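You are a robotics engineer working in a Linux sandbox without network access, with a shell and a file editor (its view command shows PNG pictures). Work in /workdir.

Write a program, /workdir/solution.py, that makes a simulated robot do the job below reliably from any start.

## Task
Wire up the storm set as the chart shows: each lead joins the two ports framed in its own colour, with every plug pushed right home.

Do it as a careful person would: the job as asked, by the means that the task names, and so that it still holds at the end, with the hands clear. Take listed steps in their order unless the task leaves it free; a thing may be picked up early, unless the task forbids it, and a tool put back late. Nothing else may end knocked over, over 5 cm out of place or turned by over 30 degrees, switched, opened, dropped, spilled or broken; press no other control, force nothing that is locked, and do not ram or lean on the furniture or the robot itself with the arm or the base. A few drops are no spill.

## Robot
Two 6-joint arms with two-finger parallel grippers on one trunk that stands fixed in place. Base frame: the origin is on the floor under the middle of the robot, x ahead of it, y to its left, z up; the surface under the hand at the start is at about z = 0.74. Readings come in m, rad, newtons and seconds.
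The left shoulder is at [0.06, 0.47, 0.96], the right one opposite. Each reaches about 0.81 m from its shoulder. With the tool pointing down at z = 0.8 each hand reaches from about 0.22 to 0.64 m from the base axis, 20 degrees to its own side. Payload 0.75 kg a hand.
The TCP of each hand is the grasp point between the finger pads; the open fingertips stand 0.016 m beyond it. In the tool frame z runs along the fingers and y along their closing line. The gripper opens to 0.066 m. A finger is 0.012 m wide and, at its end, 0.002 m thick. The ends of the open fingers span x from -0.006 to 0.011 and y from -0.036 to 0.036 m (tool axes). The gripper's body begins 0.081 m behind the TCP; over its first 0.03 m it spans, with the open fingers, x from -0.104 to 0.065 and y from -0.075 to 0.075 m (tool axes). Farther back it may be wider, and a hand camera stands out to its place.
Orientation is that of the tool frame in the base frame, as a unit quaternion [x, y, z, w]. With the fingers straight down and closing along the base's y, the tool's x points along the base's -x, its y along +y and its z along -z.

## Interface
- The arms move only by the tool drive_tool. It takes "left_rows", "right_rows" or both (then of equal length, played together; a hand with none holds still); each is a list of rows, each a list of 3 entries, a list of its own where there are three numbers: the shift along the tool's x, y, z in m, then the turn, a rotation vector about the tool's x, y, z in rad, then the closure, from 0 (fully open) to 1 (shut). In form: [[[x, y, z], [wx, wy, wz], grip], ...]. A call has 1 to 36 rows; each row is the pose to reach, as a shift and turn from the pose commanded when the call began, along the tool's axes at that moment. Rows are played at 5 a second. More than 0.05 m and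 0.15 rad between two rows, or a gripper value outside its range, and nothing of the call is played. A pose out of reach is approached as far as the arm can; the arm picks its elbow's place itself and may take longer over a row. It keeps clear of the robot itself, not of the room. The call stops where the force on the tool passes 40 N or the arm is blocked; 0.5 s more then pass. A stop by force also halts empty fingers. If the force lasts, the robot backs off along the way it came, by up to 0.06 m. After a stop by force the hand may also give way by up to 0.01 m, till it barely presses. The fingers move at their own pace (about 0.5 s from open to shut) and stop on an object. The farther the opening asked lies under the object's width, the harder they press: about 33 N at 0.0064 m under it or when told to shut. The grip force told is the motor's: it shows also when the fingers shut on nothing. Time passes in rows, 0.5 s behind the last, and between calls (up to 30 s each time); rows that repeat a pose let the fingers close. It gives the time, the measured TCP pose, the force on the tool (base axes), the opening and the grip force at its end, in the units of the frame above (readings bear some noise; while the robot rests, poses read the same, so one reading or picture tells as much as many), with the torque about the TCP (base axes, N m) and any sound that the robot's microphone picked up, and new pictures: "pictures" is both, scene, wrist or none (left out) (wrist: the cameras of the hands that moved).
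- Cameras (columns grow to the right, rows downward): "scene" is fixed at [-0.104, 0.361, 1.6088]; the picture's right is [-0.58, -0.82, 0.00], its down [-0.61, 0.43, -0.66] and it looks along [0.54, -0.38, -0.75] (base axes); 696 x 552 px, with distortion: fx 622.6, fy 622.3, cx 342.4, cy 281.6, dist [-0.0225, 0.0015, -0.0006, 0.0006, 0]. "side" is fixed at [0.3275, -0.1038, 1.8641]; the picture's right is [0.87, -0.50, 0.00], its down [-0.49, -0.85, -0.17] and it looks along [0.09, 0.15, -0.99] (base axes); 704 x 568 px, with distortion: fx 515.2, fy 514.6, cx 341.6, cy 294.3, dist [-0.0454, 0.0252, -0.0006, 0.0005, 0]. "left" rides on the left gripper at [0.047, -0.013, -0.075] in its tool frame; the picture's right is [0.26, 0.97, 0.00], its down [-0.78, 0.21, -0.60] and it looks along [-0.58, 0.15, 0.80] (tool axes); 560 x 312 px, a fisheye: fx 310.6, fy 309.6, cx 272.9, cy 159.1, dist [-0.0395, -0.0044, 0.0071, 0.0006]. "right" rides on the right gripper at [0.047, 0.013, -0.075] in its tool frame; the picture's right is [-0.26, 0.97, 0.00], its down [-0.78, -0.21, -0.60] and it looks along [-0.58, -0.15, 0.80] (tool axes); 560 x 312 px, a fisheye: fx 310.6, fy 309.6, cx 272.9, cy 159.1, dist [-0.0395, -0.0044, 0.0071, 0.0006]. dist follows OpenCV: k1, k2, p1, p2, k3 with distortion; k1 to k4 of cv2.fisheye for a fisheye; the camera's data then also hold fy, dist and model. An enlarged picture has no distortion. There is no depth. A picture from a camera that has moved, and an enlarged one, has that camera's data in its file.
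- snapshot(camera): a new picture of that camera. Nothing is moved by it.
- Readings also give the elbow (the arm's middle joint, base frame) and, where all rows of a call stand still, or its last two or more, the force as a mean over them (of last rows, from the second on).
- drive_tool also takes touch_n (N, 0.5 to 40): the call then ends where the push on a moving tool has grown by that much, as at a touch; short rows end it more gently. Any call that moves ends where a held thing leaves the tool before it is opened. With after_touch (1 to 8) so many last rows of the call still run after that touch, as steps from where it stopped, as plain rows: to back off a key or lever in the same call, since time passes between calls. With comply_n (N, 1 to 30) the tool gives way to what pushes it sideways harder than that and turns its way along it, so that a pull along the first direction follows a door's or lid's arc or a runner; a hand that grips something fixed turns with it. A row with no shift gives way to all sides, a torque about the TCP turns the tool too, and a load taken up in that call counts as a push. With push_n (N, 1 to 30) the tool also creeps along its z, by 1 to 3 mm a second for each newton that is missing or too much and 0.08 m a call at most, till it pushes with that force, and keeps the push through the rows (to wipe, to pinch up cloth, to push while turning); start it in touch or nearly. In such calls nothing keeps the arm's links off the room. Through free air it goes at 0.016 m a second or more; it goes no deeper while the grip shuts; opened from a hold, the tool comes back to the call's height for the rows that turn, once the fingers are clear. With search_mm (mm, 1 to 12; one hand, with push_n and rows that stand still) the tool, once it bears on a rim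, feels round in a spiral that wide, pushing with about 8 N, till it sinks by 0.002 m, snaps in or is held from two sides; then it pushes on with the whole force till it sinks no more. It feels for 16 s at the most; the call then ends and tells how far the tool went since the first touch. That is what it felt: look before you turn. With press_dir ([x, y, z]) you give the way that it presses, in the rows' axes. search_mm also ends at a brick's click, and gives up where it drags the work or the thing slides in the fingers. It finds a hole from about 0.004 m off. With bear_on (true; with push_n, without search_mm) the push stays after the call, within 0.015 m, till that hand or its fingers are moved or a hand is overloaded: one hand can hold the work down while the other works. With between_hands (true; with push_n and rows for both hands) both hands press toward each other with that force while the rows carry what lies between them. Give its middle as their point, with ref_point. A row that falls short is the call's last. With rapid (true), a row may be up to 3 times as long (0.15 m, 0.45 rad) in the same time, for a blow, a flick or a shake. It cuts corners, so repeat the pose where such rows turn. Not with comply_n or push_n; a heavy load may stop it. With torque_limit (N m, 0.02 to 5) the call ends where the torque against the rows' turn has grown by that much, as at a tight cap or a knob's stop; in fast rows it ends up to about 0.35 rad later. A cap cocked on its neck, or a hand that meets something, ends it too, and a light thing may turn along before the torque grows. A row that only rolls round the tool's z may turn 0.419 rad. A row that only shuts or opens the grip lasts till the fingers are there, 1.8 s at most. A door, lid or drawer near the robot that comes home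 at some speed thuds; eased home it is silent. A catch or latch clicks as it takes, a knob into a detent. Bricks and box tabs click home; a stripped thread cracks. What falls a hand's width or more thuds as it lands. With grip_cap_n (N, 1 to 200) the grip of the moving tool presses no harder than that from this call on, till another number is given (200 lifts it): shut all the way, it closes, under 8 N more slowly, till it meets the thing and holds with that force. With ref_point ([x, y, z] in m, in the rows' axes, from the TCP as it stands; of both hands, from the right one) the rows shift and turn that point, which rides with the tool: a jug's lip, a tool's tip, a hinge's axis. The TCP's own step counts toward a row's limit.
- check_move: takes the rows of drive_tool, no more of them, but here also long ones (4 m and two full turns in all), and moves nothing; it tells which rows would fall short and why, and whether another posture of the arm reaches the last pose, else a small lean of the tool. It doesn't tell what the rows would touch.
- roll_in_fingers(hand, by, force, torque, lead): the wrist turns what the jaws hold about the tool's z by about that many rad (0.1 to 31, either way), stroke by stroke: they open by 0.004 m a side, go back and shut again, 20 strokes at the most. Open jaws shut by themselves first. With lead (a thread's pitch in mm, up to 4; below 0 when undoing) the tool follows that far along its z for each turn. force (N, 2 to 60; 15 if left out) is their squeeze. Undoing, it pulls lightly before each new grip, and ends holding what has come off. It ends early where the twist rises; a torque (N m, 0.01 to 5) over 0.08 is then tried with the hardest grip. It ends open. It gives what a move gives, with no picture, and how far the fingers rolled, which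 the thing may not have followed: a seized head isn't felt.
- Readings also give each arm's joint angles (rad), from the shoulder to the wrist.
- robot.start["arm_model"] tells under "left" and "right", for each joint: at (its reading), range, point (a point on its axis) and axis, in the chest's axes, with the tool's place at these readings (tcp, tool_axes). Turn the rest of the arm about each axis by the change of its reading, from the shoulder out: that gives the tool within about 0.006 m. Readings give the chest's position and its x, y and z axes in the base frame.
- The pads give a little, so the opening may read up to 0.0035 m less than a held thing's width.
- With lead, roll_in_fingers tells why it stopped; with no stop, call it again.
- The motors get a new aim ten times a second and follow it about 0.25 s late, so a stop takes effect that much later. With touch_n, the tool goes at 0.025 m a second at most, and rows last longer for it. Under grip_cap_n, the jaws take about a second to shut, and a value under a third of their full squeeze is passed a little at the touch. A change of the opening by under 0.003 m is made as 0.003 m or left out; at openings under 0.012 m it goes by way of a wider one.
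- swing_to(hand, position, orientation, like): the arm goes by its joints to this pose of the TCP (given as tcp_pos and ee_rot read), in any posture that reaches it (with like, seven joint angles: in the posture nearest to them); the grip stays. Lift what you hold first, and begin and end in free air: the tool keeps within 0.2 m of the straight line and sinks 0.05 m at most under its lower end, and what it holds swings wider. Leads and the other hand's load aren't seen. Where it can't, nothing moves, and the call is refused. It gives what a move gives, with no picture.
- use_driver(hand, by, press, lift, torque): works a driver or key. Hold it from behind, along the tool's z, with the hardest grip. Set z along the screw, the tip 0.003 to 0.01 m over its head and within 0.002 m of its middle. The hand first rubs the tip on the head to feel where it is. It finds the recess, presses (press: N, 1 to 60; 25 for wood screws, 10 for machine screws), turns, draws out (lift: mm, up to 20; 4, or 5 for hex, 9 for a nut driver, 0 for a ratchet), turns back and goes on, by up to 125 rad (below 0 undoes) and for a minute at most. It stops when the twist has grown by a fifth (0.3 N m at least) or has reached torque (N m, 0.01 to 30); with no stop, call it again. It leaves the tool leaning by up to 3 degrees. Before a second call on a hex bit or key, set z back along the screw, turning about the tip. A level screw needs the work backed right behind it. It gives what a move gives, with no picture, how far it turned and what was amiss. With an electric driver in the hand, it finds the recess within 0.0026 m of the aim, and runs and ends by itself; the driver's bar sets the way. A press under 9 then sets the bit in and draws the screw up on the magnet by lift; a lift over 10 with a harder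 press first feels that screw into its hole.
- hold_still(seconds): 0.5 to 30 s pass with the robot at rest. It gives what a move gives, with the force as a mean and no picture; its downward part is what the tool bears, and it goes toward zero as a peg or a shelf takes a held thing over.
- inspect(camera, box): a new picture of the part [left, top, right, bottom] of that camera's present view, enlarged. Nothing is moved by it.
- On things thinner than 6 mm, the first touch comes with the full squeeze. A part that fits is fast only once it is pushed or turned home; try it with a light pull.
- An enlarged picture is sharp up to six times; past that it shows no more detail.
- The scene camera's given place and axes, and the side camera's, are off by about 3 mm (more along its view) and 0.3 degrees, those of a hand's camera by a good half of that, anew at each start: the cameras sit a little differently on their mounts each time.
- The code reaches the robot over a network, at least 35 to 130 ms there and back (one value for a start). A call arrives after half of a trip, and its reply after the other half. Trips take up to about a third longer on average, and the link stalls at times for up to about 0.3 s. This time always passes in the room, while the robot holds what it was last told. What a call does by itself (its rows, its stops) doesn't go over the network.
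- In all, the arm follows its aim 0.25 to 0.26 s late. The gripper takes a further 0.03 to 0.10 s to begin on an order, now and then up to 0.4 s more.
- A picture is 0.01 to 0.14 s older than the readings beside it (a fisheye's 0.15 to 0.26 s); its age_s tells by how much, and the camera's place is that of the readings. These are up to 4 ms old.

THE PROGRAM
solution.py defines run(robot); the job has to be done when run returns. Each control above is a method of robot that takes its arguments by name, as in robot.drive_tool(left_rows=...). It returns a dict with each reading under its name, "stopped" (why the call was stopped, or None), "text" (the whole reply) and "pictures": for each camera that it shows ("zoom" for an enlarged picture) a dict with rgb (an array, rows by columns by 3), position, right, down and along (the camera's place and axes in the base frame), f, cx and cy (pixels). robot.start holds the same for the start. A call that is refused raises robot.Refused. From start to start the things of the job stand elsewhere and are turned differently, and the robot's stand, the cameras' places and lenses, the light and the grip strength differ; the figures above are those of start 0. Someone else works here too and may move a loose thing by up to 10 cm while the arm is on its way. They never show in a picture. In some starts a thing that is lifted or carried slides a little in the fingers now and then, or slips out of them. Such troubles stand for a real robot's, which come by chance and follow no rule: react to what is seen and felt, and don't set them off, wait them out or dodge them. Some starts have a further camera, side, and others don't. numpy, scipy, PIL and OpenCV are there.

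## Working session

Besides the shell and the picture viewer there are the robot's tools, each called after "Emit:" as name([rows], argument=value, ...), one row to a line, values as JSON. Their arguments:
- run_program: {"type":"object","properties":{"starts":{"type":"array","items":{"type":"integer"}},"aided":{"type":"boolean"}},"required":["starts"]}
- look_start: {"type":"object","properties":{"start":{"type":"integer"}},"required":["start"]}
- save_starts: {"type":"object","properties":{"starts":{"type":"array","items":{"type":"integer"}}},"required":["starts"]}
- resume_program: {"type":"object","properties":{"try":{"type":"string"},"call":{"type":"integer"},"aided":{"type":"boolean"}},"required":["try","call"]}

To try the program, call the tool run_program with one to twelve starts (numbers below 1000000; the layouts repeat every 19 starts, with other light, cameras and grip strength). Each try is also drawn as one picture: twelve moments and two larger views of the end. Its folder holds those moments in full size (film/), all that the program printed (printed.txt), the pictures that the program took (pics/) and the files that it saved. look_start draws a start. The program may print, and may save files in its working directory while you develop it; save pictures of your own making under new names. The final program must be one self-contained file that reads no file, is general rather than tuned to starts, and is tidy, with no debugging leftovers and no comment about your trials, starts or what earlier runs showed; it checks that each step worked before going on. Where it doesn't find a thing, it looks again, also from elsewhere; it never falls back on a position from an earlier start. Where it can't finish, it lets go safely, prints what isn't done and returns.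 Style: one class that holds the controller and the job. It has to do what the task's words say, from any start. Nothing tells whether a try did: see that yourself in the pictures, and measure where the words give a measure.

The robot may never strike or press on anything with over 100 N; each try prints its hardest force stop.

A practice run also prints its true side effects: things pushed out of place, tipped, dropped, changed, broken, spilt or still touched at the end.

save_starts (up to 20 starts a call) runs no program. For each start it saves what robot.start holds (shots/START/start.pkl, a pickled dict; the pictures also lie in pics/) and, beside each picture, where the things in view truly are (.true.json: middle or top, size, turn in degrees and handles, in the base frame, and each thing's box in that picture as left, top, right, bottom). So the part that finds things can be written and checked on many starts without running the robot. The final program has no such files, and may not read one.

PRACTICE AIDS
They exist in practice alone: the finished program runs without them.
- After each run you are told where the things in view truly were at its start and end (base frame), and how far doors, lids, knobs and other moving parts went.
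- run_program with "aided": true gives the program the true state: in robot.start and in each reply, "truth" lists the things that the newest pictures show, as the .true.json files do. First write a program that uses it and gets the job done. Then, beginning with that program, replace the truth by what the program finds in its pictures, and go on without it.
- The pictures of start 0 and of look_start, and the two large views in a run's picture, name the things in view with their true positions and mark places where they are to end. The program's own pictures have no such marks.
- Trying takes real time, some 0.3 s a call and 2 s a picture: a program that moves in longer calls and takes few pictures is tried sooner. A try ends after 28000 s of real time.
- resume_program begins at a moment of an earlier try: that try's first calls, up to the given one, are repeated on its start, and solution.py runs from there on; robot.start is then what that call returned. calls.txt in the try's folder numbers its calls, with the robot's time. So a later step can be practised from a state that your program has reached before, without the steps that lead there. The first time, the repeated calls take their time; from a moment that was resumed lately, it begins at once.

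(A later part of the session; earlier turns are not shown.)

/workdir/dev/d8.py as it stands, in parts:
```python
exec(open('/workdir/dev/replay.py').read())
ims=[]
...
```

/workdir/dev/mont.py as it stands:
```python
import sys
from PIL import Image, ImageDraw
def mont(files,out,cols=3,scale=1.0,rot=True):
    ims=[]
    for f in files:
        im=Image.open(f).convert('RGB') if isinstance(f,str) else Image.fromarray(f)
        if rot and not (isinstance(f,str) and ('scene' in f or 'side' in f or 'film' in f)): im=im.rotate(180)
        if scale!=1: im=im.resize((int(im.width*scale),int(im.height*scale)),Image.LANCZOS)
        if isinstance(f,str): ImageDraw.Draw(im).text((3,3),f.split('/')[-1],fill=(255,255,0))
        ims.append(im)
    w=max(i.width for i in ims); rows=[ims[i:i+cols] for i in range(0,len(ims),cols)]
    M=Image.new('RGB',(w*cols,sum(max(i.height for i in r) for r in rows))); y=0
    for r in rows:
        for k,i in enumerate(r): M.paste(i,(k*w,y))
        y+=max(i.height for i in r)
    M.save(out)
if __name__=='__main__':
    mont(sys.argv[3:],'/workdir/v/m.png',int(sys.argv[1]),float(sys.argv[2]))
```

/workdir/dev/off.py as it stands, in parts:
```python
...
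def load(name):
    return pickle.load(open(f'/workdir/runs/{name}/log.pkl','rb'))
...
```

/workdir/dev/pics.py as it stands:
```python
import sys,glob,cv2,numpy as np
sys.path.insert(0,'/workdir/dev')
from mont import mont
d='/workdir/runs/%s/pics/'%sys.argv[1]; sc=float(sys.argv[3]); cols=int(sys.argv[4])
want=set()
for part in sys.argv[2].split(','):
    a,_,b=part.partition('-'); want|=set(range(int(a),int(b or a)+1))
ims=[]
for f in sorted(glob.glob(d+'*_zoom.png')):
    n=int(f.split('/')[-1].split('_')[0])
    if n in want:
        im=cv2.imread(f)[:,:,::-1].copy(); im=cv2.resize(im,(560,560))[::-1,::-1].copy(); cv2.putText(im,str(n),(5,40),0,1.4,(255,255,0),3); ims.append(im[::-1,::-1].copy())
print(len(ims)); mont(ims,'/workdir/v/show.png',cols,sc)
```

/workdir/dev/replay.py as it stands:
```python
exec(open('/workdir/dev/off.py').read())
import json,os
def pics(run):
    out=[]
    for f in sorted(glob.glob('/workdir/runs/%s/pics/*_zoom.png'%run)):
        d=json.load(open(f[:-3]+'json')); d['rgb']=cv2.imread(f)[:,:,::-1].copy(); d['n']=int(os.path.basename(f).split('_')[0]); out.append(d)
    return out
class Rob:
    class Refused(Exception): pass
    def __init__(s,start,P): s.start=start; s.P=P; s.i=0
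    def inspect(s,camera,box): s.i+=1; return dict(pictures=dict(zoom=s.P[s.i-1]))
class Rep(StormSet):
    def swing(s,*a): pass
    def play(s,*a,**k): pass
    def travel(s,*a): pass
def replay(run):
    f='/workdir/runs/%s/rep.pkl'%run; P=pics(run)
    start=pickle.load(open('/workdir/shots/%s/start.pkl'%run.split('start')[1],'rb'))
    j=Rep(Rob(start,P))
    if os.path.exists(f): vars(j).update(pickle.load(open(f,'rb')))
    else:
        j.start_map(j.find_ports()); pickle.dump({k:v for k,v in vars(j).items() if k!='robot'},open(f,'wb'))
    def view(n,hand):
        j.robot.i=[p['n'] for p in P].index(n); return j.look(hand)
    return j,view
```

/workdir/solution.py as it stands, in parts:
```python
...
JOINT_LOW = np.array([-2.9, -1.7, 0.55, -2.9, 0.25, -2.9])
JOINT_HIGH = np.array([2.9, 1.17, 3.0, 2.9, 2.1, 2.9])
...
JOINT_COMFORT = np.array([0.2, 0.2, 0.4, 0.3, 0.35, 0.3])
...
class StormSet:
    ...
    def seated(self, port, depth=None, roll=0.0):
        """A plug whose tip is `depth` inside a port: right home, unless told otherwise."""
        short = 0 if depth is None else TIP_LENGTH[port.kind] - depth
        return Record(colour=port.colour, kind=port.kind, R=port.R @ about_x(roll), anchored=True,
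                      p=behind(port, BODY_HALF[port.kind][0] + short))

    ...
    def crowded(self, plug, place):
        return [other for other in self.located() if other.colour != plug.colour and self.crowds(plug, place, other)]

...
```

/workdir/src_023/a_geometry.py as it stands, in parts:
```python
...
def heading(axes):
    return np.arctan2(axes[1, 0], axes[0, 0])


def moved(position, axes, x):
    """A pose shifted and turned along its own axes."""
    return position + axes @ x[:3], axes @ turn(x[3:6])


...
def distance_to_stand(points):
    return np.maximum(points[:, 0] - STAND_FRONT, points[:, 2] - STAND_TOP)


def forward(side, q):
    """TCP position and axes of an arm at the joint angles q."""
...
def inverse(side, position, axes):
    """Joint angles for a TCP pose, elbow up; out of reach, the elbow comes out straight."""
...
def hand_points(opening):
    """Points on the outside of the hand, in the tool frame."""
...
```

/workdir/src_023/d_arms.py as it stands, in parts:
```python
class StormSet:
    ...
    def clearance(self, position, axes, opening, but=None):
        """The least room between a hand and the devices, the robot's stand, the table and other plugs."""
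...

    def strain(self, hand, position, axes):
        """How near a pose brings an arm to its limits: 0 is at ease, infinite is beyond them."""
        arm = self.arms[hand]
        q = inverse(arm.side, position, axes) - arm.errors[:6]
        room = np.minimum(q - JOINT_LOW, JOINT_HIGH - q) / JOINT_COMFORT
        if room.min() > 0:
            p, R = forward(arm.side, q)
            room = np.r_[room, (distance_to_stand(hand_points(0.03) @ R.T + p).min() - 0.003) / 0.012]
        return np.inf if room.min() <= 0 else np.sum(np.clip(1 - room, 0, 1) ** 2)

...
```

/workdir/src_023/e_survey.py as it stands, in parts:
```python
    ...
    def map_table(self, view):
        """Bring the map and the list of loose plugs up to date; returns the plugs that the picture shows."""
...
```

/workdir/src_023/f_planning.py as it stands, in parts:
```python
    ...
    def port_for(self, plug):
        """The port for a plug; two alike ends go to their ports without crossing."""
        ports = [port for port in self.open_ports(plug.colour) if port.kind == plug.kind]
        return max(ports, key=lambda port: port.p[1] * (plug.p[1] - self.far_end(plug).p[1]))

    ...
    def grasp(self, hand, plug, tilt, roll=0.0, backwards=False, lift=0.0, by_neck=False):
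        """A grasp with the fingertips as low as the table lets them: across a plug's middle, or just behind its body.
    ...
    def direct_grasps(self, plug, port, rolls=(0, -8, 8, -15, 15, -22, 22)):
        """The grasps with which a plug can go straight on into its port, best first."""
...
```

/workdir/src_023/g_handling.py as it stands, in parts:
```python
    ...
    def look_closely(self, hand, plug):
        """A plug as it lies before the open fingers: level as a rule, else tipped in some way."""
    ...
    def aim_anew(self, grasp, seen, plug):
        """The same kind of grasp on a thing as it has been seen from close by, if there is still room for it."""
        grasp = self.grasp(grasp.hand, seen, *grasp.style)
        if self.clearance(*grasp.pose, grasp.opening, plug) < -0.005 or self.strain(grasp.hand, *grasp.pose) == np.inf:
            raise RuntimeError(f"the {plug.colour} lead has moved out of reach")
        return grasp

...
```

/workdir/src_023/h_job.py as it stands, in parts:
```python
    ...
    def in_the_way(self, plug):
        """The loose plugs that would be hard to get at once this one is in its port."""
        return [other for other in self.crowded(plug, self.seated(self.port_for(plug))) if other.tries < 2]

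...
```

View /workdir/v/show.png

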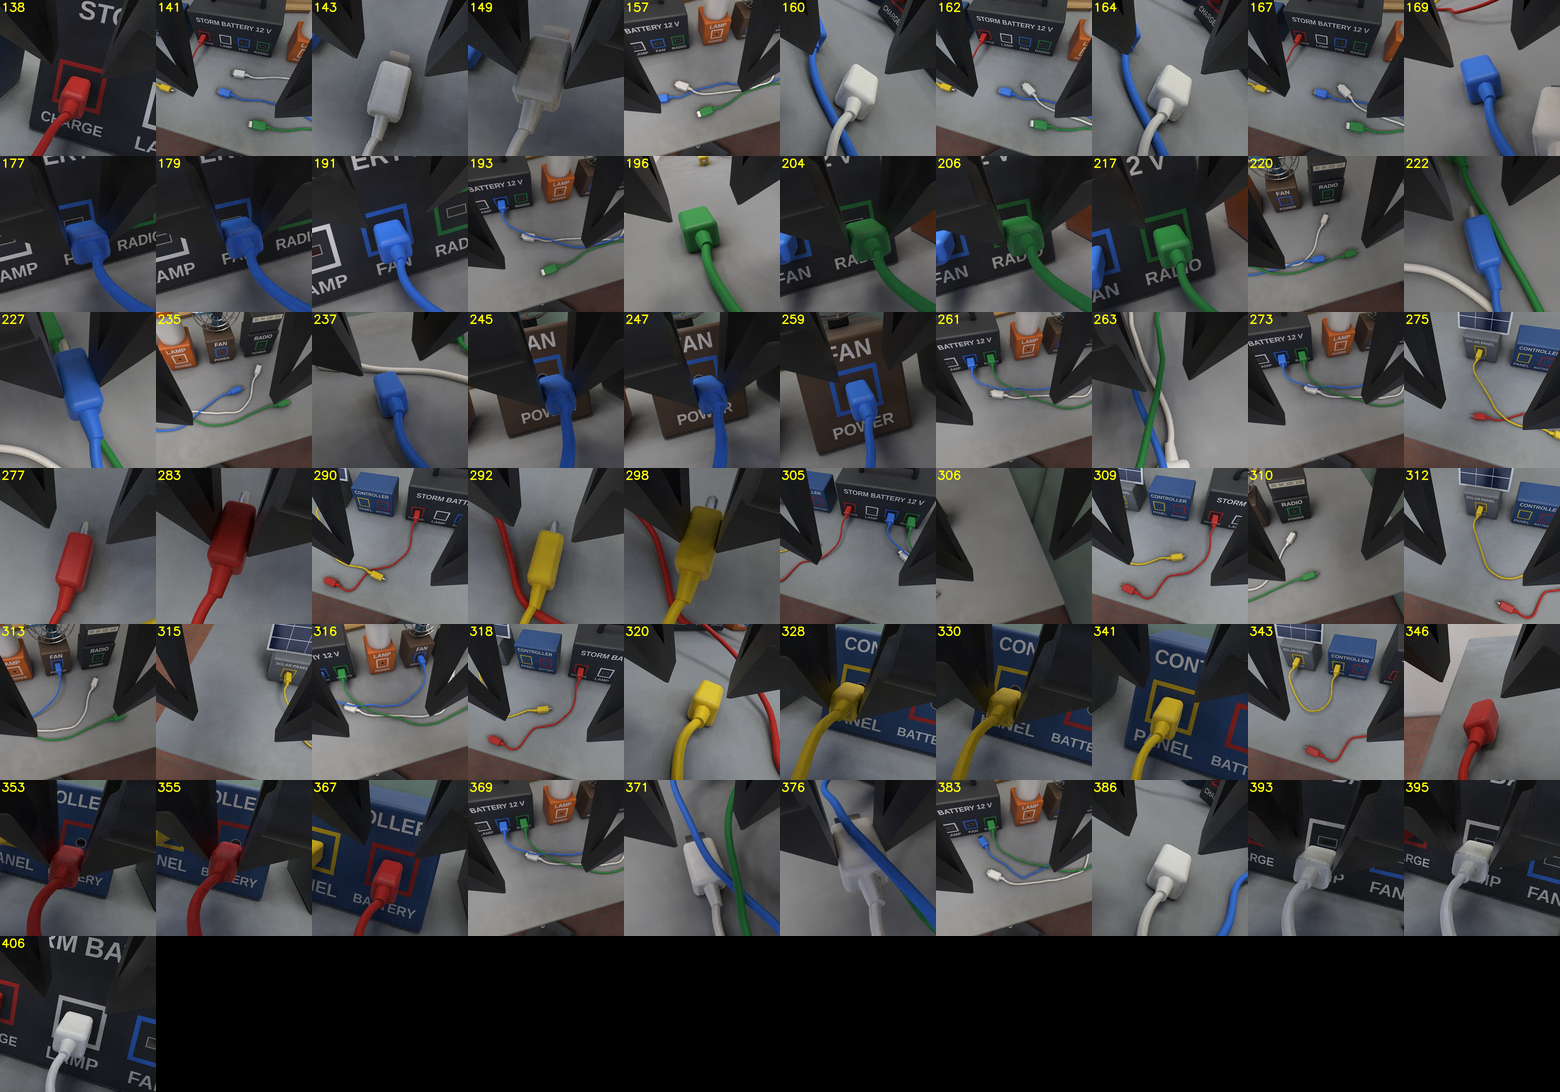

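```bash
cd /workdir; cat dev/off.py | head -20; cat > dev/e1.py <<'EOF'
exec(open('/workdir/dev/replay.py').read())
j,view=replay('024_start1060')
import json
def hand_of(n):
    d=json.load(open('/workdir/runs/024_start1060/pics/%03d_zoom.json'%n)); return d
for n in (157,160,162,164,167): print(n,{k:v for k,v in hand_of(n).items() if k in('position','camera','name')})
for n,m in ((157,160),(162,164)):
  for hand in (['right'] if n==157 else ['left']):
    v=view(n,hand); sh=j.map_table(v)
    for p in sh:
        if p: print(n,hand,p.colour,p.kind,p.p.round(4),np.degrees(heading(p.R)).round(1))
    w=[p for p in j.plugs if p.colour=='white' and p.kind=='flat'][0]
    gs=j.direct_grasps(w,j.port_for(w))
    for g in gs[:3]: print('  ',g.hand,np.degrees(g.style[:2]).round(),round(g.cost,2),round(j.clearance(*g.pose,g.opening,w),4))
    g=gs[0]
    j.robot.i=[p['n'] for p in j.robot.P].index(m)
    s=j.look_closely(g.hand,w); print('  seen',s.p.round(4),np.degrees(heading(s.R)).round(1),s.quality)
    g2=j.grasp(g.hand,s,*g.style); print('  clear',j.clearance(*g2.pose,g2.opening,w),j.strain(g.hand,*g2.pose))
EOF
python3 dev/e1.py
```

```text
import sys,time,pickle; sys.path.insert(0,'/workdir/dev')
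import glob
SRC=''.join(open(f).read() for f in sorted(glob.glob('/workdir/src/*.py')))
exec(SRC)
from mont import mont
np.set_printoptions(precision=4,suppress=True,linewidth=200)
def load(name):
    return pickle.load(open(f'/workdir/runs/{name}/log.pkl','rb'))
def job_of(L):
    j=StormSet.__new__(StormSet); vars(j).update(L['state']); return j
157 {'position': [0.2374, 0.0019, 1.0251]}
160 {'position': [0.2754, -0.0841, 0.8167]}
162 {'position': [0.2425, 0.0016, 1.0198]}
164 {'position': [0.2775, -0.0844, 0.8174]}
167 {'position': [0.2433, 0.0099, 1.0191]}
157 right green flat [ 0.2898 -0.0347  0.7423] 95.5
157 right white flat [0.3599 0.0049 0.7486] 54.7
   left [ 42. -22.] 1.57 0.0089
  seen [0.3597 0.0038 0.7505] 55.2 0.8678042371806148
  clear 0.01077051048253619 inf
162 left blue flat [0.3408 0.0568 0.747 ] 87.7
162 left green flat [ 0.2887 -0.0339  0.7451] 95.0
162 left white flat [0.3598 0.0054 0.7485] 54.8
   left [ 42. -22.] 1.56 0.0088
  seen [0.36   0.004  0.7504] 55.2 0.8865444514712161
  clear 0.0108216837876627 inf
```

```bash
cd /workdir; cat >> dev/e1.py <<'EOF'
    for gg in (g,g2):
        arm=j.arms[gg.hand]; q=inverse(arm.side,*gg.pose)-arm.errors[:6]; p,R=forward(arm.side,q)
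        print('   q',q,'stand',distance_to_stand(hand_points(0.03)@R.T+p).min())
st=pickle.load(open('/workdir/shots/1060/start.pkl','rb'))
m=st['arm_model']['left']
print([ (jj['range']) for jj in (m['joints'] if 'joints' in m else m) ] if not isinstance(m,dict) or 'joints' in m else m)
EOF
python3 dev/e1.py | tail -8
```

```text
162 left green flat [ 0.2887 -0.0339  0.7451] 95.0
162 left white flat [0.3598 0.0054 0.7485] 54.8
   left [ 42. -22.] 1.56 0.0088
  seen [0.36   0.004  0.7504] 55.2 0.8865444514712161
  clear 0.0108216837876627 inf
   q [ 1.2683  1.1623  0.8535 -0.8039  1.4584  2.6034] stand 0.03994607418961793
   q [ 1.2681  1.1707  0.8289 -0.7999  1.4749  2.597 ] stand 0.041842457443852954
{'at': [0.89047, 0.21293, 0.0, 1.44042, -0.00017, 1.50238, 0.88802], 'range': [[-3.05433, 3.05433], [-1.81514, 1.22173], [0.0, 0.0], [0.03491, 3.10669], [-3.05433, 3.05433], [-1.8326, 2.19911], [-3.05433, 3.05433]], 'point': [[0.06, 0.47, -0.048], [0.06, 0.47, 0.0], [0.06, 0.47, 0.0], [0.1365, 0.3755, 0.2806], [0.2619, 0.2205, 0.2641], [0.3246, 0.143, 0.2559], [0.3237, 0.1442, 0.1511]], 'axis': [[0.0, 0.0, -1.0], [0.7774, 0.6291, 0.0], [0.0, 0.0, 0.0], [0.7774, 0.6291, 0.0], [-0.6269, 0.7747, 0.0826], [0.7774, 0.629, 0.0001], [0.0089, -0.0112, 0.9999]], 'slides': [False, False, False, False, False, False, False], 'tcp': [0.3229, 0.1453, 0.0561], 'tool_axes': [[-1.0, 0.0017, 0.0081], [0.0018, 0.9999, 0.0112], [-0.0081, 0.0112, -0.9999]]}
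```

```bash
cd /workdir; python3 - <<'EOF'
import re
def sub(f,a,b):
    s=open(f).read(); assert s.count(a)==1,(f,a,s.count(a)); open(f,'w').write(s.replace(a,b))
sub('src/d_arms.py','''    def strain(self, hand, position, axes):
        """How near a pose brings an arm to its limits: 0 is at ease, infinite is beyond them."""''','''    def strain(self, hand, position, axes, leeway=0.0):
        """How near a pose brings an arm to its limits: 0 is at ease, infinite is beyond them by more than `leeway`."""''')
sub('src/d_arms.py','room = np.minimum(q - JOINT_LOW, JOINT_HIGH - q) / JOINT_COMFORT','room = (np.minimum(q - JOINT_LOW, JOINT_HIGH - q) + leeway) / JOINT_COMFORT')
sub('src/g_handling.py','''        if self.clearance(*grasp.pose, grasp.opening, plug) < -0.005 or self.strain(grasp.hand, *grasp.pose) == np.inf:
            raise RuntimeError(f"the {plug.colour} lead has moved out of reach")''','''        if (self.clearance(*grasp.pose, grasp.opening, plug) < -0.005
                or self.strain(grasp.hand, *grasp.pose, leeway=0.02) == np.inf):
            raise RuntimeError(f"the {plug.colour} lead can't be gripped as planned")''')
sub('src/h_job.py','''        """The loose plugs that would be hard to get at once this one is in its port."""
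        return [other for other in self.crowded(plug, self.seated(self.port_for(plug))) if other.tries < 2]''','''        """The loose plugs that would be hard to get at once this one is in its port, less those moved twice."""
        return [other for other in self.crowded(plug, self.seated(self.port_for(plug)))
                if other.tries < 2 + min(other.failures, 2)]''')
EOF
./final.sh; awk 'length>120' solution.py; python3 -c "import solution; print('ok')"; grep -n "def strain\|strain" dev/harness.py dev/mock.py; timeout 500 python3 dev/mock.py 015_start19 2>&1 | tail -3; cp solution.py solution_025.py; rm -rf src_025; cp -r src src_025
```

```text
1635 solution.py
ok
All plugs are home.
start19 cpu 23 t363 stand 0.000  yr49(l t-15 r-24 NECK)->d98 yr98(l t45 r0)IN yr41(l t0 r24)->d88 yr88(l t45 r0)IN rr181(l t45 r8)IN rr207(l t45 r0)IN wf/bf96(r t15 r0)->d126 bf30(r t15 r-30 NECK)->d198 wf126(l t45 r-8)IN bf198(l t42 r0)IN gf168(r t45 r0)IN wr41(r t0 r24 NECK)->d116 wr116(r t45 r8)IN br71(r t45 r15)IN gr153(r t45 r0)IN
```

Emit:
run_program(starts=[1053,1054,1055,1056,1057,1058,1059,1061,1062,1063,1064,1117])

```text
start 1053: the program ran to its end; ended at 576 s after 445 calls; force stops 0; side effects: none; picture: runs/026_start1053/film.png
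truly, at the start (base frame, m): yellow lead middle [0.443, 0.118, 0.743]; yellow round plug middle [0.488, 0.259, 0.747], turned -18.0 degrees; yellow round plug middle [0.399, -0.024, 0.747], turned 162.0 degrees; red lead middle [0.418, 0.225, 0.743]; red round plug middle [0.461, 0.367, 0.747], turned -17.0 degrees; red round plug middle [0.374, 0.084, 0.747], turned 163.0 degrees; white lead middle [0.466, -0.23, 0.745]; white flat plug middle [0.481, -0.057, 0.747], turned -3.0 degrees; white round plug middle [0.477, -0.4, 0.747], turned -164.0 degrees; blue lead middle [0.458, -0.317, 0.743]; blue flat plug middle [0.456, -0.131, 0.747], turned -1.0 degrees; blue round plug middle [0.463, -0.504, 0.747], turned -177.0 degrees; green lead middle [0.364, -0.274, 0.743]; green flat plug middle [0.356, -0.071, 0.747], turned 2.0 degrees; green round plug middle [0.372, -0.477, 0.747], turned -178.0 degrees
truly, at the end (base frame, m): yellow lead middle [0.434, 0.251, 0.769]; yellow round plug middle [0.511, 0.315, 0.78], turned -90.0 degrees; yellow round plug middle [0.511, 0.202, 0.78], turned -90.0 degrees; red lead middle [0.431, 0.097, 0.766]; red round plug middle [0.511, 0.148, 0.78], turned -90.0 degrees; red round plug middle [0.511, 0.055, 0.78], turned -90.0 degrees; white lead middle [0.433, -0.114, 0.76]; white flat plug middle [0.51, -0.005, 0.78], turned -90.0 degrees; white round plug middle [0.511, -0.21, 0.78], turned -90.0 degrees; blue lead middle [0.437, -0.188, 0.765]; blue flat plug middle [0.51, -0.056, 0.78], turned -90.0 degrees; blue round plug middle [0.511, -0.315, 0.78], turned -90.0 degrees; green lead middle [0.449, -0.265, 0.772]; green flat plug middle [0.51, -0.106, 0.78], turned -89.0 degrees; green round plug middle [0.511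, -0.425, 0.78], turned -90.0 degrees
All plugs are home.

start 1054: the program ran to its end; ended at 635 s after 487 calls; force stops 0; side effects: none; picture: runs/026_start1054/film.png
truly, at the start (base frame, m): yellow lead middle [0.42, 0.273, 0.743]; yellow round plug middle [0.444, 0.418, 0.747], turned -5.0 degrees; yellow round plug middle [0.397, 0.129, 0.747], turned 176.0 degrees; red lead middle [0.425, 0.284, 0.744]; red round plug middle [0.377, 0.425, 0.747], turned 17.0 degrees; red round plug middle [0.466, 0.141, 0.747], turned -169.0 degrees; white lead middle [0.474, -0.181, 0.743]; white flat plug middle [0.484, -0.006, 0.747], turned -3.0 degrees; white round plug middle [0.465, -0.357, 0.747], turned 177.0 degrees; blue lead middle [0.417, -0.177, 0.743]; blue flat plug middle [0.419, 0.011, 0.747], turned -1.0 degrees; blue round plug middle [0.415, -0.365, 0.747], turned 179.0 degrees; green lead middle [0.369, -0.289, 0.743]; green flat plug middle [0.361, -0.086, 0.747], turned 2.0 degrees; green round plug middle [0.377, -0.492, 0.747], turned -178.0 degrees; wiring chart middle [0.735, 0.039, 0.928], turned -94.0 degrees
truly, at the end (base frame, m): yellow lead middle [0.434, 0.299, 0.766]; yellow round plug middle [0.51, 0.364, 0.78], turned -87.0 degrees; yellow round plug middle [0.511, 0.252, 0.78], turned -90.0 degrees; red lead middle [0.43, 0.144, 0.773]; red round plug middle [0.511, 0.198, 0.78], turned -90.0 degrees; red round plug middle [0.511, 0.105, 0.78], turned -90.0 degrees; white lead middle [0.434, -0.063, 0.76]; white flat plug middle [0.51, 0.045, 0.78], turned -89.0 degrees; white round plug middle [0.511, -0.16, 0.78], turned -90.0 degrees; blue lead middle [0.437, -0.138, 0.766]; blue flat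 plug middle [0.51, -0.006, 0.78], turned -88.0 degrees; blue round plug middle [0.511, -0.265, 0.78], turned -90.0 degrees; green lead middle [0.449, -0.215, 0.772]; green flat plug middle [0.51, -0.055, 0.78], turned -90.0 degrees; green round plug middle [0.511, -0.375, 0.78], turned -90.0 degrees
Setback: the red cord is not where it was seen
Setback: the red cord is not where it was seen
Setback: the red cord is not where it was seen
All plugs are home.

start 1055: the program ran to its end; ended at 547 s after 406 calls; force stops 0; side effects: none; picture: runs/026_start1055/film.png
truly, at the start (base frame, m): yellow lead middle [0.424, 0.293, 0.744]; yellow round plug middle [0.438, 0.441, 0.747], turned -2.0 degrees; yellow round plug middle [0.428, 0.145, 0.747], turned 178.0 degrees; red lead middle [0.391, 0.196, 0.743]; red round plug middle [0.439, 0.336, 0.747], turned -19.0 degrees; red round plug middle [0.343, 0.056, 0.747], turned 161.0 degrees; white lead middle [0.403, -0.178, 0.743]; white flat plug middle [0.423, -0.004, 0.747], turned -7.0 degrees; white round plug middle [0.383, -0.353, 0.747], turned 175.0 degrees; blue lead middle [0.365, -0.213, 0.743]; blue flat plug middle [0.333, -0.03, 0.747], turned 17.0 degrees; blue round plug middle [0.372, -0.401, 0.747], turned -177.0 degrees; green lead middle [0.308, -0.289, 0.743]; green flat plug middle [0.292, -0.088, 0.747], turned -1.0 degrees; green round plug middle [0.33, -0.49, 0.747], turned -170.0 degrees; wiring chart middle [0.688, -0.085, 0.928], turned -83.0 degrees
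truly, at the end (base frame, m): yellow lead middle [0.393, 0.291, 0.762]; yellow round plug middle [0.461, 0.365, 0.78], turned -90.0 degrees; yellow round plug middle [0.461, 0.252, 0.78], turned -90.0 degrees; red lead middle [0.397, 0.176, 0.763]; red round plug middle [0.461, 0.198, 0.78], turned -90.0 degrees; red round plug middle [0.461, 0.105, 0.78], turned 97.0 degrees; white lead middle [0.383, -0.064, 0.761]; white flat plug middle [0.46, 0.045, 0.78], turned -90.0 degrees; white round plug middle [0.461, -0.16, 0.78], turned -90.0 degrees; blue lead middle [0.387, -0.138, 0.765]; blue flat plug middle [0.46, -0.005, 0.78], turned -90.0 degrees; blue round plug middle [0.461, -0.265, 0.78], turned -89.0 degrees; green lead middle [0.4, -0.214, 0.772]; green flat plug middle [0.46, -0.055, 0.78], turned -90.0 degrees; green round plug middle [0.461, -0.375, 0.78], turned -90.0 degrees
All plugs are home.

start 1056: the program ran to its end; ended at 598 s after 430 calls; force stops 0; side effects: none; picture: runs/026_start1056/film.png
truly, at the start (base frame, m): yellow lead middle [0.384, 0.29, 0.743]; yellow round plug middle [0.437, 0.427, 0.747], turned -17.0 degrees; yellow round plug middle [0.34, 0.151, 0.747], turned 169.0 degrees; red lead middle [0.395, 0.34, 0.744]; red round plug middle [0.361, 0.484, 0.747], turned 12.0 degrees; red round plug middle [0.426, 0.195, 0.747], turned -169.0 degrees; white lead middle [0.43, -0.102, 0.743]; white flat plug middle [0.448, 0.074, 0.747], turned -7.0 degrees; white round plug middle [0.42, -0.278, 0.747], turned 177.0 degrees; blue lead middle [0.449, -0.29, 0.743]; blue flat plug middle [0.453, -0.104, 0.747], turned 2.0 degrees; blue round plug middle [0.443, -0.477, 0.747], turned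 179.0 degrees; green lead middle [0.343, -0.213, 0.743]; green flat plug middle [0.356, -0.01, 0.747], turned -4.0 degrees; green round plug middle [0.329, -0.416, 0.747], turned 176.0 degrees; wiring chart middle [0.709, -0.072, 0.928], turned -106.0 degrees
truly, at the end (base frame, m): yellow lead middle [0.383, 0.302, 0.768]; yellow round plug middle [0.461, 0.365, 0.78], turned -90.0 degrees; yellow round plug middle [0.461, 0.252, 0.78], turned -90.0 degrees; red lead middle [0.381, 0.144, 0.766]; red round plug middle [0.461, 0.198, 0.78], turned -90.0 degrees; red round plug middle [0.461, 0.105, 0.78], turned -90.0 degrees; white lead middle [0.384, -0.064, 0.759]; white flat plug middle [0.46, 0.045, 0.78], turned -90.0 degrees; white round plug middle [0.461, -0.16, 0.78], turned -90.0 degrees; blue lead middle [0.387, -0.138, 0.764]; blue flat plug middle [0.46, -0.006, 0.78], turned -89.0 degrees; blue round plug middle [0.461, -0.265, 0.78], turned -90.0 degrees; green lead middle [0.399, -0.215, 0.772]; green flat plug middle [0.46, -0.055, 0.78], turned -90.0 degrees; green round plug middle [0.461, -0.375, 0.78], turned -90.0 degrees
All plugs are home.

start 1057: the program ran to its end; ended at 425 s after 308 calls; force stops 0; side effects: none; picture: runs/026_start1057/film.png
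truly, at the start (base frame, m): yellow lead middle [0.381, 0.174, 0.743]; yellow round plug middle [0.343, 0.318, 0.747], turned 15.0 degrees; yellow round plug middle [0.419, 0.031, 0.747], turned -165.0 degrees; red lead middle [0.318, 0.251, 0.743]; red round plug middle [0.325, 0.399, 0.747], turned -3.0 degrees; red round plug middle [0.311, 0.103, 0.747], turned 177.0 degrees; white lead middle [0.411, -0.224, 0.743]; white flat plug middle [0.399, -0.049, 0.747], turned 4.0 degrees; white round plug middle [0.424, -0.399, 0.747], turned -176.0 degrees; blue lead middle [0.36, -0.283, 0.743]; blue flat plug middle [0.345, -0.096, 0.747], turned 5.0 degrees; blue round plug middle [0.375, -0.471, 0.747], turned -176.0 degrees; green lead middle [0.263, -0.12, 0.743]; green flat plug middle [0.264, 0.083, 0.747], turned 0.0 degrees; green round plug middle [0.262, -0.323, 0.747], turned 180.0 degrees; wiring chart middle [0.734, 0.049, 0.928], turned -88.0 degrees
truly, at the end (base frame, m): yellow lead middle [0.383, 0.252, 0.769]; yellow round plug middle [0.461, 0.315, 0.78], turned -90.0 degrees; yellow round plug middle [0.461, 0.202, 0.78], turned -90.0 degrees; red lead middle [0.381, 0.093, 0.768]; red round plug middle [0.461, 0.148, 0.78], turned -90.0 degrees; red round plug middle [0.461, 0.055, 0.78], turned -90.0 degrees; white lead middle [0.383, -0.114, 0.76]; white flat plug middle [0.46, -0.005, 0.78], turned -90.0 degrees; white round plug middle [0.461, -0.21, 0.78], turned -90.0 degrees; blue lead middle [0.387, -0.188, 0.766]; blue flat plug middle [0.46, -0.055, 0.78], turned -90.0 degrees; blue round plug middle [0.461, -0.315, 0.78], turned -90.0 degrees; green lead middle [0.4, -0.265, 0.772]; green flat plug middle [0.46, -0.105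, 0.78], turned -90.0 degrees; green round plug middle [0.461, -0.425, 0.78], turned -90.0 degrees
All plugs are home.

start 1058: the program ran to its end; ended at 501 s after 358 calls; force stops 0; side effects: none; picture: runs/026_start1058/film.png
truly, at the start (base frame, m): yellow lead middle [0.379, 0.212, 0.743]; yellow round plug middle [0.414, 0.356, 0.747], turned -14.0 degrees; yellow round plug middle [0.344, 0.068, 0.747], turned 166.0 degrees; red lead middle [0.305, 0.107, 0.743]; red round plug middle [0.333, 0.252, 0.747], turned -11.0 degrees; red round plug middle [0.276, -0.039, 0.747], turned 169.0 degrees; white lead middle [0.446, -0.319, 0.743]; white flat plug middle [0.448, -0.144, 0.747], turned -1.0 degrees; white round plug middle [0.444, -0.495, 0.747], turned 179.0 degrees; blue lead middle [0.409, -0.192, 0.743]; blue flat plug middle [0.414, -0.004, 0.747], turned -2.0 degrees; blue round plug middle [0.403, -0.38, 0.747], turned 178.0 degrees; green lead middle [0.29, -0.32, 0.743]; green flat plug middle [0.277, -0.117, 0.747], turned 3.0 degrees; green round plug middle [0.302, -0.523, 0.747], turned -177.0 degrees; wiring chart middle [0.744, -0.061, 0.928], turned -105.0 degrees
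truly, at the end (base frame, m): yellow lead middle [0.383, 0.252, 0.769]; yellow round plug middle [0.461, 0.315, 0.78], turned -90.0 degrees; yellow round plug middle [0.461, 0.202, 0.78], turned -90.0 degrees; red lead middle [0.381, 0.092, 0.769]; red round plug middle [0.461, 0.148, 0.78], turned -90.0 degrees; red round plug middle [0.461, 0.055, 0.78], turned -89.0 degrees; white lead middle [0.383, -0.113, 0.76]; white flat plug middle [0.46, -0.005, 0.78], turned -90.0 degrees; white round plug middle [0.461, -0.21, 0.78], turned -90.0 degrees; blue lead middle [0.387, -0.187, 0.765]; blue flat plug middle [0.46, -0.055, 0.78], turned -90.0 degrees; blue round plug middle [0.461, -0.315, 0.78], turned -89.0 degrees; green lead middle [0.399, -0.265, 0.772]; green flat plug middle [0.46, -0.105, 0.78], turned -90.0 degrees; green round plug middle [0.461, -0.425, 0.78], turned -90.0 degrees
All plugs are home.

start 1059: the program ran to its end; ended at 666 s after 487 calls; force stops 0; side effects: none; picture: runs/026_start1059/film.png
truly, at the start (base frame, m): yellow lead middle [0.421, 0.262, 0.743]; yellow round plug middle [0.443, 0.408, 0.747], turned -8.0 degrees; yellow round plug middle [0.4, 0.115, 0.747], turned 172.0 degrees; red lead middle [0.422, 0.348, 0.744]; red round plug middle [0.423, 0.496, 0.747], turned 1.0 degrees; red round plug middle [0.429, 0.2, 0.747], turned -179.0 degrees; white lead middle [0.477, -0.115, 0.743]; white flat plug middle [0.486, 0.06, 0.747], turned -3.0 degrees; white round plug middle [0.469, -0.29, 0.747], turned 177.0 degrees; blue lead middle [0.419, -0.213, 0.743]; blue flat plug middle [0.38, -0.029, 0.747], turned 12.0 degrees; blue round plug middle [0.458, -0.397, 0.747], turned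 -168.0 degrees; green lead middle [0.358, -0.159, 0.743]; green flat plug middle [0.327, 0.041, 0.747], turned 9.0 degrees; green round plug middle [0.39, -0.36, 0.747], turned -171.0 degrees
truly, at the end (base frame, m): yellow lead middle [0.433, 0.349, 0.769]; yellow round plug middle [0.51, 0.414, 0.78], turned -88.0 degrees; yellow round plug middle [0.511, 0.302, 0.78], turned -90.0 degrees; red lead middle [0.431, 0.195, 0.767]; red round plug middle [0.511, 0.248, 0.78], turned -90.0 degrees; red round plug middle [0.511, 0.155, 0.78], turned -90.0 degrees; white lead middle [0.432, -0.013, 0.762]; white flat plug middle [0.51, 0.095, 0.78], turned -90.0 degrees; white round plug middle [0.511, -0.11, 0.78], turned -90.0 degrees; blue lead middle [0.437, -0.087, 0.768]; blue flat plug middle [0.51, 0.045, 0.78], turned -90.0 degrees; blue round plug middle [0.511, -0.215, 0.78], turned -90.0 degrees; green lead middle [0.451, -0.164, 0.768]; green flat plug middle [0.51, -0.005, 0.78], turned -90.0 degrees; green round plug middle [0.511, -0.325, 0.78], turned -90.0 degrees
Setback: the red plug can't be taken where it lies
Setback: the white cord is not between the fingers
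All plugs are home.

start 1061: the program ran to its end; ended at 523 s after 365 calls; force stops 0; side effects: none; picture: runs/026_start1061/film.png
truly, at the start (base frame, m): yellow lead middle [0.442, 0.293, 0.743]; yellow round plug middle [0.442, 0.441, 0.747], turned 0.0 degrees; yellow round plug middle [0.443, 0.145, 0.747], turned -180.0 degrees; red lead middle [0.367, 0.349, 0.743]; red round plug middle [0.374, 0.497, 0.747], turned -3.0 degrees; red round plug middle [0.359, 0.201, 0.747], turned 177.0 degrees; white lead middle [0.447, -0.161, 0.744]; white flat plug middle [0.483, 0.008, 0.747], turned -8.0 degrees; white round plug middle [0.418, -0.331, 0.747], turned 178.0 degrees; blue lead middle [0.455, -0.14, 0.743]; blue flat plug middle [0.422, 0.046, 0.747], turned 10.0 degrees; blue round plug middle [0.488, -0.325, 0.747], turned -170.0 degrees; green lead middle [0.329, -0.159, 0.743]; green flat plug middle [0.342, 0.044, 0.747], turned -4.0 degrees; green round plug middle [0.315, -0.362, 0.747], turned 176.0 degrees
truly, at the end (base frame, m): yellow lead middle [0.433, 0.352, 0.769]; yellow round plug middle [0.511, 0.415, 0.78], turned -90.0 degrees; yellow round plug middle [0.511, 0.302, 0.78], turned -90.0 degrees; red lead middle [0.431, 0.193, 0.767]; red round plug middle [0.511, 0.248, 0.78], turned -90.0 degrees; red round plug middle [0.511, 0.155, 0.78], turned -90.0 degrees; white lead middle [0.433, -0.013, 0.761]; white flat plug middle [0.51, 0.095, 0.78], turned -90.0 degrees; white round plug middle [0.511, -0.11, 0.78], turned -90.0 degrees; blue lead middle [0.437, -0.087, 0.766]; blue flat plug middle [0.511, 0.045, 0.78], turned -90.0 degrees; blue round plug middle [0.511, -0.215, 0.78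], turned -90.0 degrees; green lead middle [0.449, -0.164, 0.772]; green flat plug middle [0.51, -0.005, 0.78], turned -90.0 degrees; green round plug middle [0.511, -0.325, 0.78], turned -90.0 degrees
All plugs are home.

start 1062: the program ran to its end; ended at 639 s after 465 calls; force stops 0; side effects: none; picture: runs/026_start1062/film.png
truly, at the start (base frame, m): yellow lead middle [0.416, 0.139, 0.743]; yellow round plug middle [0.42, 0.287, 0.747], turned -2.0 degrees; yellow round plug middle [0.412, -0.009, 0.747], turned 178.0 degrees; red lead middle [0.356, 0.326, 0.743]; red round plug middle [0.371, 0.473, 0.747], turned -6.0 degrees; red round plug middle [0.341, 0.178, 0.747], turned 174.0 degrees; white lead middle [0.492, -0.085, 0.744]; white flat plug middle [0.497, 0.09, 0.747], turned 2.0 degrees; white round plug middle [0.47, -0.26, 0.748], turned 169.0 degrees; blue lead middle [0.486, -0.158, 0.744]; blue flat plug middle [0.465, 0.028, 0.747], turned 10.0 degrees; blue round plug middle [0.492, -0.345, 0.747], turned 180.0 degrees; green lead middle [0.335, -0.149, 0.743]; green flat plug middle [0.31, 0.053, 0.747], turned 7.0 degrees; green round plug middle [0.36, -0.35, 0.747], turned -173.0 degrees
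truly, at the end (base frame, m): yellow lead middle [0.433, 0.353, 0.768]; yellow round plug middle [0.511, 0.415, 0.779], turned -90.0 degrees; yellow round plug middle [0.511, 0.302, 0.78], turned -90.0 degrees; red lead middle [0.432, 0.193, 0.768]; red round plug middle [0.511, 0.248, 0.78], turned -90.0 degrees; red round plug middle [0.511, 0.155, 0.78], turned -90.0 degrees; white lead middle [0.432, -0.014, 0.763]; white flat plug middle [0.51, 0.095, 0.779], turned -90.0 degrees; white round plug middle [0.511, -0.11, 0.78], turned -90.0 degrees; blue lead middle [0.436, -0.086, 0.765]; blue flat plug middle [0.51, 0.045, 0.78], turned -89.0 degrees; blue round plug middle [0.511, -0.215, 0.78], turned -90.0 degrees; green lead middle [0.45, -0.164, 0.769]; green flat plug middle [0.51, -0.005, 0.78], turned -89.0 degrees; green round plug middle [0.511, -0.325, 0.781], turned -90.0 degrees
Setback: the white cord is not where it was seen
Setback: the blue plug is not between the fingers
All plugs are home.

start 1063: the program ran to its end; ended at 413 s after 313 calls; force stops 0; side effects: none; picture: runs/026_start1063/film.png
truly, at the start (base frame, m): yellow lead middle [0.472, 0.056, 0.743]; yellow round plug middle [0.452, 0.203, 0.747], turned 8.0 degrees; yellow round plug middle [0.492, -0.091, 0.747], turned -172.0 degrees; red lead middle [0.353, 0.239, 0.743]; red round plug middle [0.344, 0.387, 0.747], turned 4.0 degrees; red round plug middle [0.362, 0.091, 0.747], turned -176.0 degrees; white lead middle [0.467, -0.153, 0.743]; white flat plug middle [0.451, 0.021, 0.747], turned 5.0 degrees; white round plug middle [0.484, -0.328, 0.747], turned -175.0 degrees; blue lead middle [0.399, -0.27, 0.743]; blue flat plug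 middle [0.376, -0.083, 0.747], turned 7.0 degrees; blue round plug middle [0.421, -0.457, 0.747], turned -173.0 degrees; green lead middle [0.332, -0.258, 0.743]; green flat plug middle [0.335, -0.055, 0.747], turned -1.0 degrees; green round plug middle [0.329, -0.461, 0.747], turned 179.0 degrees
truly, at the end (base frame, m): yellow lead middle [0.433, 0.251, 0.769]; yellow round plug middle [0.511, 0.315, 0.78], turned -90.0 degrees; yellow round plug middle [0.511, 0.202, 0.78], turned -90.0 degrees; red lead middle [0.431, 0.094, 0.768]; red round plug middle [0.511, 0.148, 0.78], turned -90.0 degrees; red round plug middle [0.511, 0.055, 0.78], turned -90.0 degrees; white lead middle [0.433, -0.113, 0.761]; white flat plug middle [0.51, -0.005, 0.78], turned -90.0 degrees; white round plug middle [0.511, -0.21, 0.78], turned -90.0 degrees; blue lead middle [0.437, -0.187, 0.766]; blue flat plug middle [0.51, -0.055, 0.78], turned -90.0 degrees; blue round plug middle [0.511, -0.315, 0.78], turned -90.0 degrees; green lead middle [0.449, -0.265, 0.772]; green flat plug middle [0.51, -0.105, 0.78], turned -90.0 degrees; green round plug middle [0.511, -0.425, 0.78], turned -90.0 degrees
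All plugs are home.

start 1064: the program ran to its end; ended at 593 s after 424 calls; force stops 0; side effects: none; picture: runs/026_start1064/film.png
truly, at the start (base frame, m): yellow lead middle [0.476, 0.256, 0.743]; yellow round plug middle [0.474, 0.404, 0.747], turned 1.0 degrees; yellow round plug middle [0.478, 0.108, 0.747], turned -179.0 degrees; red lead middle [0.326, 0.181, 0.743]; red round plug middle [0.343, 0.328, 0.747], turned -6.0 degrees; red round plug middle [0.31, 0.033, 0.747], turned 174.0 degrees; white lead middle [0.47, -0.193, 0.744]; white flat plug middle [0.428, -0.022, 0.747], turned 10.0 degrees; white round plug middle [0.497, -0.367, 0.747], turned 180.0 degrees; blue lead middle [0.467, -0.168, 0.743]; blue flat plug middle [0.494, 0.016, 0.747], turned -5.0 degrees; blue round plug middle [0.443, -0.352, 0.747], turned 178.0 degrees; green lead middle [0.356, -0.195, 0.743]; green flat plug middle [0.354, 0.007, 0.747], turned 0.0 degrees; green round plug middle [0.357, -0.399, 0.747], turned -180.0 degrees
truly, at the end (base frame, m): yellow lead middle [0.433, 0.352, 0.769]; yellow round plug middle [0.511, 0.415, 0.78], turned -90.0 degrees; yellow round plug middle [0.511, 0.302, 0.78], turned -90.0 degrees; red lead middle [0.431, 0.193, 0.769]; red round plug middle [0.511, 0.248, 0.78], turned -90.0 degrees; red round plug middle [0.511, 0.155, 0.78], turned -90.0 degrees; white lead middle [0.432, -0.015, 0.767]; white flat plug middle [0.51, 0.095, 0.78], turned -90.0 degrees; white round plug middle [0.511, -0.11, 0.78], turned -89.0 degrees; blue lead middle [0.441, -0.089, 0.762]; blue flat plug middle [0.51, 0.045, 0.78], turned -90.0 degrees; blue round plug middle [0.511, -0.215, 0.78],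 turned -90.0 degrees; green lead middle [0.449, -0.165, 0.771]; green flat plug middle [0.51, -0.006, 0.78], turned -89.0 degrees; green round plug middle [0.511, -0.325, 0.78], turned -90.0 degrees
All plugs are home.

start 1117: the program ran to its end; ended at 669 s after 503 calls; force stops 0; side effects: none; picture: runs/026_start1117/film.png
truly, at the start (base frame, m): yellow lead middle [0.42, 0.329, 0.743]; yellow round plug middle [0.414, 0.477, 0.747], turned 3.0 degrees; yellow round plug middle [0.427, 0.181, 0.747], turned -177.0 degrees; red lead middle [0.365, 0.246, 0.743]; red round plug middle [0.318, 0.386, 0.747], turned 18.0 degrees; red round plug middle [0.411, 0.105, 0.747], turned -162.0 degrees; white lead middle [0.413, -0.138, 0.743]; white flat plug middle [0.4, 0.037, 0.747], turned 4.0 degrees; white round plug middle [0.426, -0.313, 0.747], turned -176.0 degrees; blue lead middle [0.334, -0.13, 0.743]; blue flat plug middle [0.341, 0.058, 0.747], turned -2.0 degrees; blue round plug middle [0.327, -0.318, 0.747], turned 178.0 degrees; green lead middle [0.31, -0.234, 0.743]; green flat plug middle [0.289, -0.032, 0.747], turned 6.0 degrees; green round plug middle [0.331, -0.436, 0.747], turned -174.0 degrees; wiring chart middle [0.754, -0.061, 0.928], turned -79.0 degrees
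truly, at the end (base frame, m): yellow lead middle [0.383, 0.353, 0.768]; yellow round plug middle [0.461, 0.415, 0.78], turned -90.0 degrees; yellow round plug middle [0.461, 0.302, 0.78], turned -90.0 degrees; red lead middle [0.39, 0.186, 0.76]; red round plug middle [0.461, 0.248, 0.78], turned -90.0 degrees; red round plug middle [0.461, 0.155, 0.78], turned -90.0 degrees; white lead middle [0.383, -0.013, 0.761]; white flat plug middle [0.46, 0.095, 0.78], turned -90.0 degrees; white round plug middle [0.461, -0.11, 0.78], turned -90.0 degrees; blue lead middle [0.387, -0.088, 0.766]; blue flat plug middle [0.46, 0.045, 0.78], turned -90.0 degrees; blue round plug middle [0.461, -0.215, 0.78], turned -89.0 degrees; green lead middle [0.399, -0.164, 0.77]; green flat plug middle [0.46, -0.005, 0.78], turned -90.0 degrees; green round plug middle [0.461, -0.325, 0.78], turned -90.0 degrees
All plugs are home.
```

```bash
cd /workdir; python3 dev/pics.py 026_start1054 47-700 0.22 12; cp v/show.png v/s1054.png; grep -c . runs/026_start1054/calls.txt; grep -iv "drive_tool$\|inspect$\|swing_to$" runs/026_start1054/calls.txt | head
```

```text
122
487
```

View /workdir/v/s1054.png

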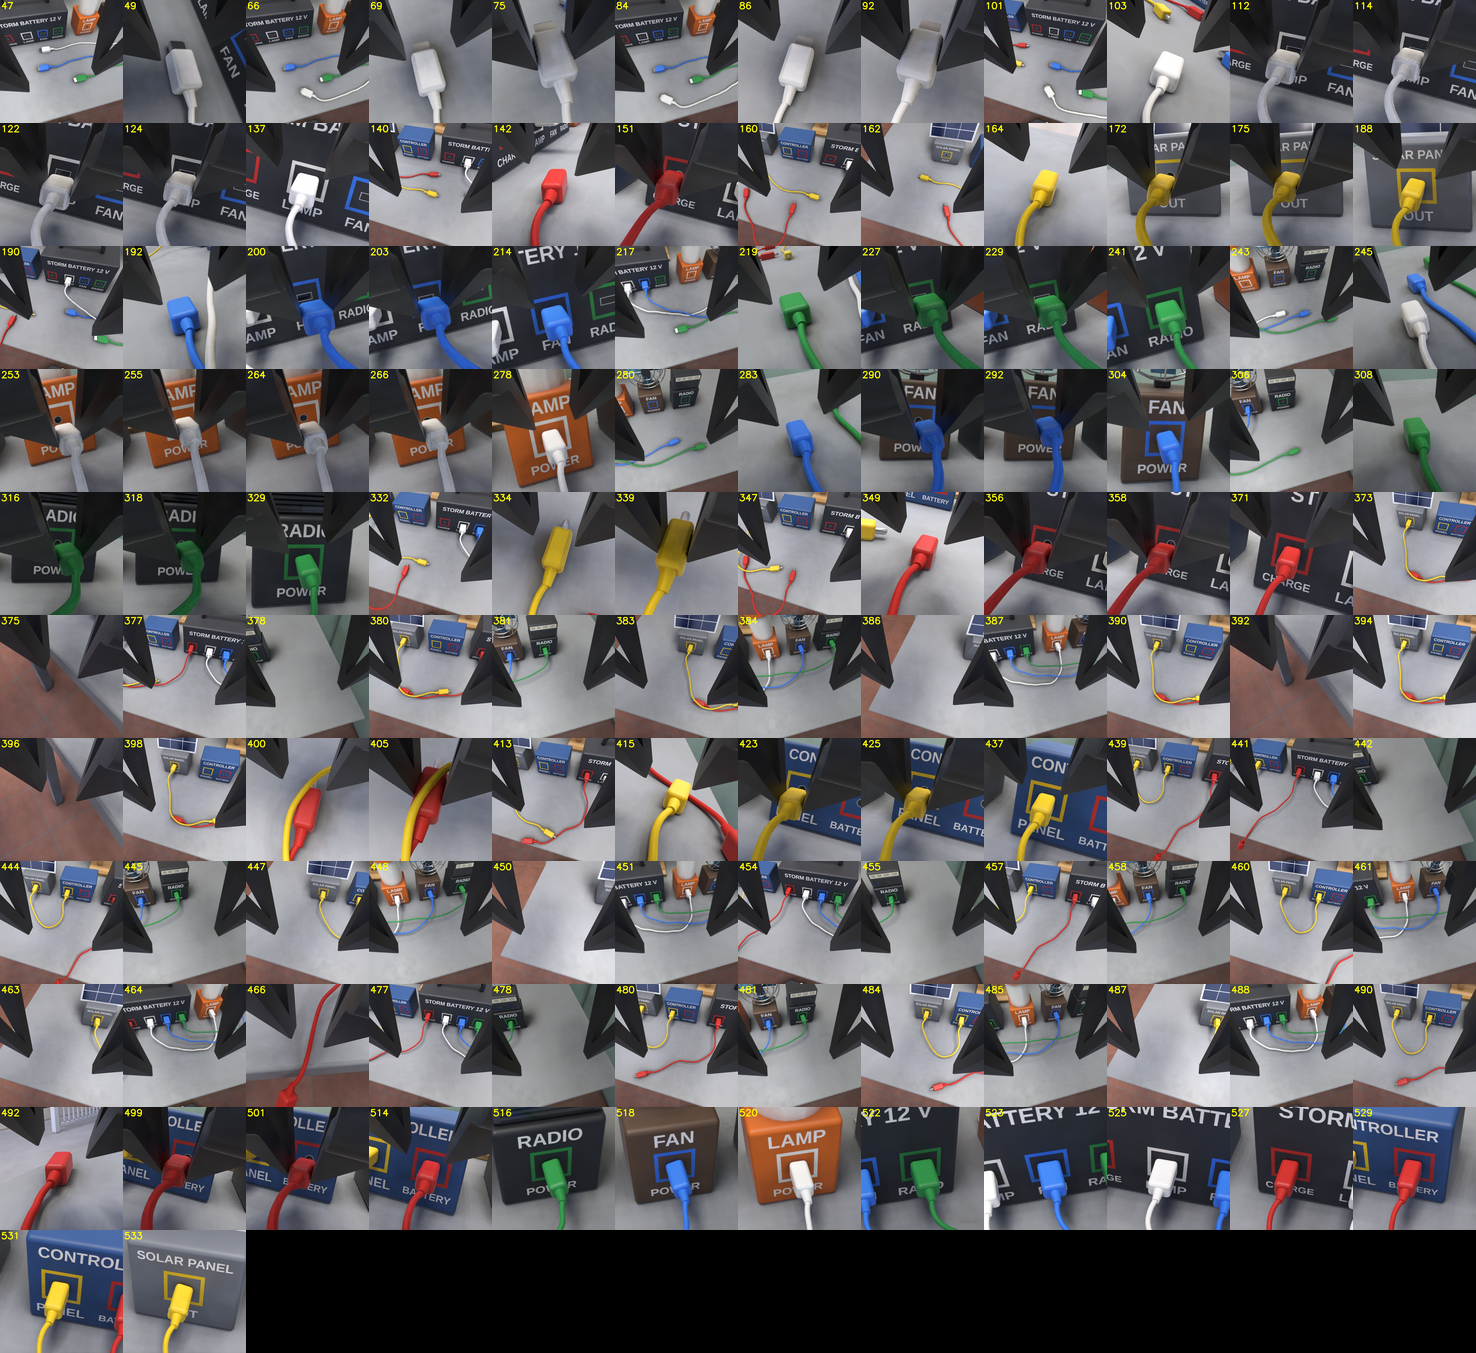

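```bash
cd /workdir; python3 dev/pics.py 026_start1059 47-500 0.22 12; cp v/show.png v/s1059.png; python3 dev/pics.py 026_start1062 47-480 0.22 12; cp v/show.png v/s1062.png
```

```text
85
90
```

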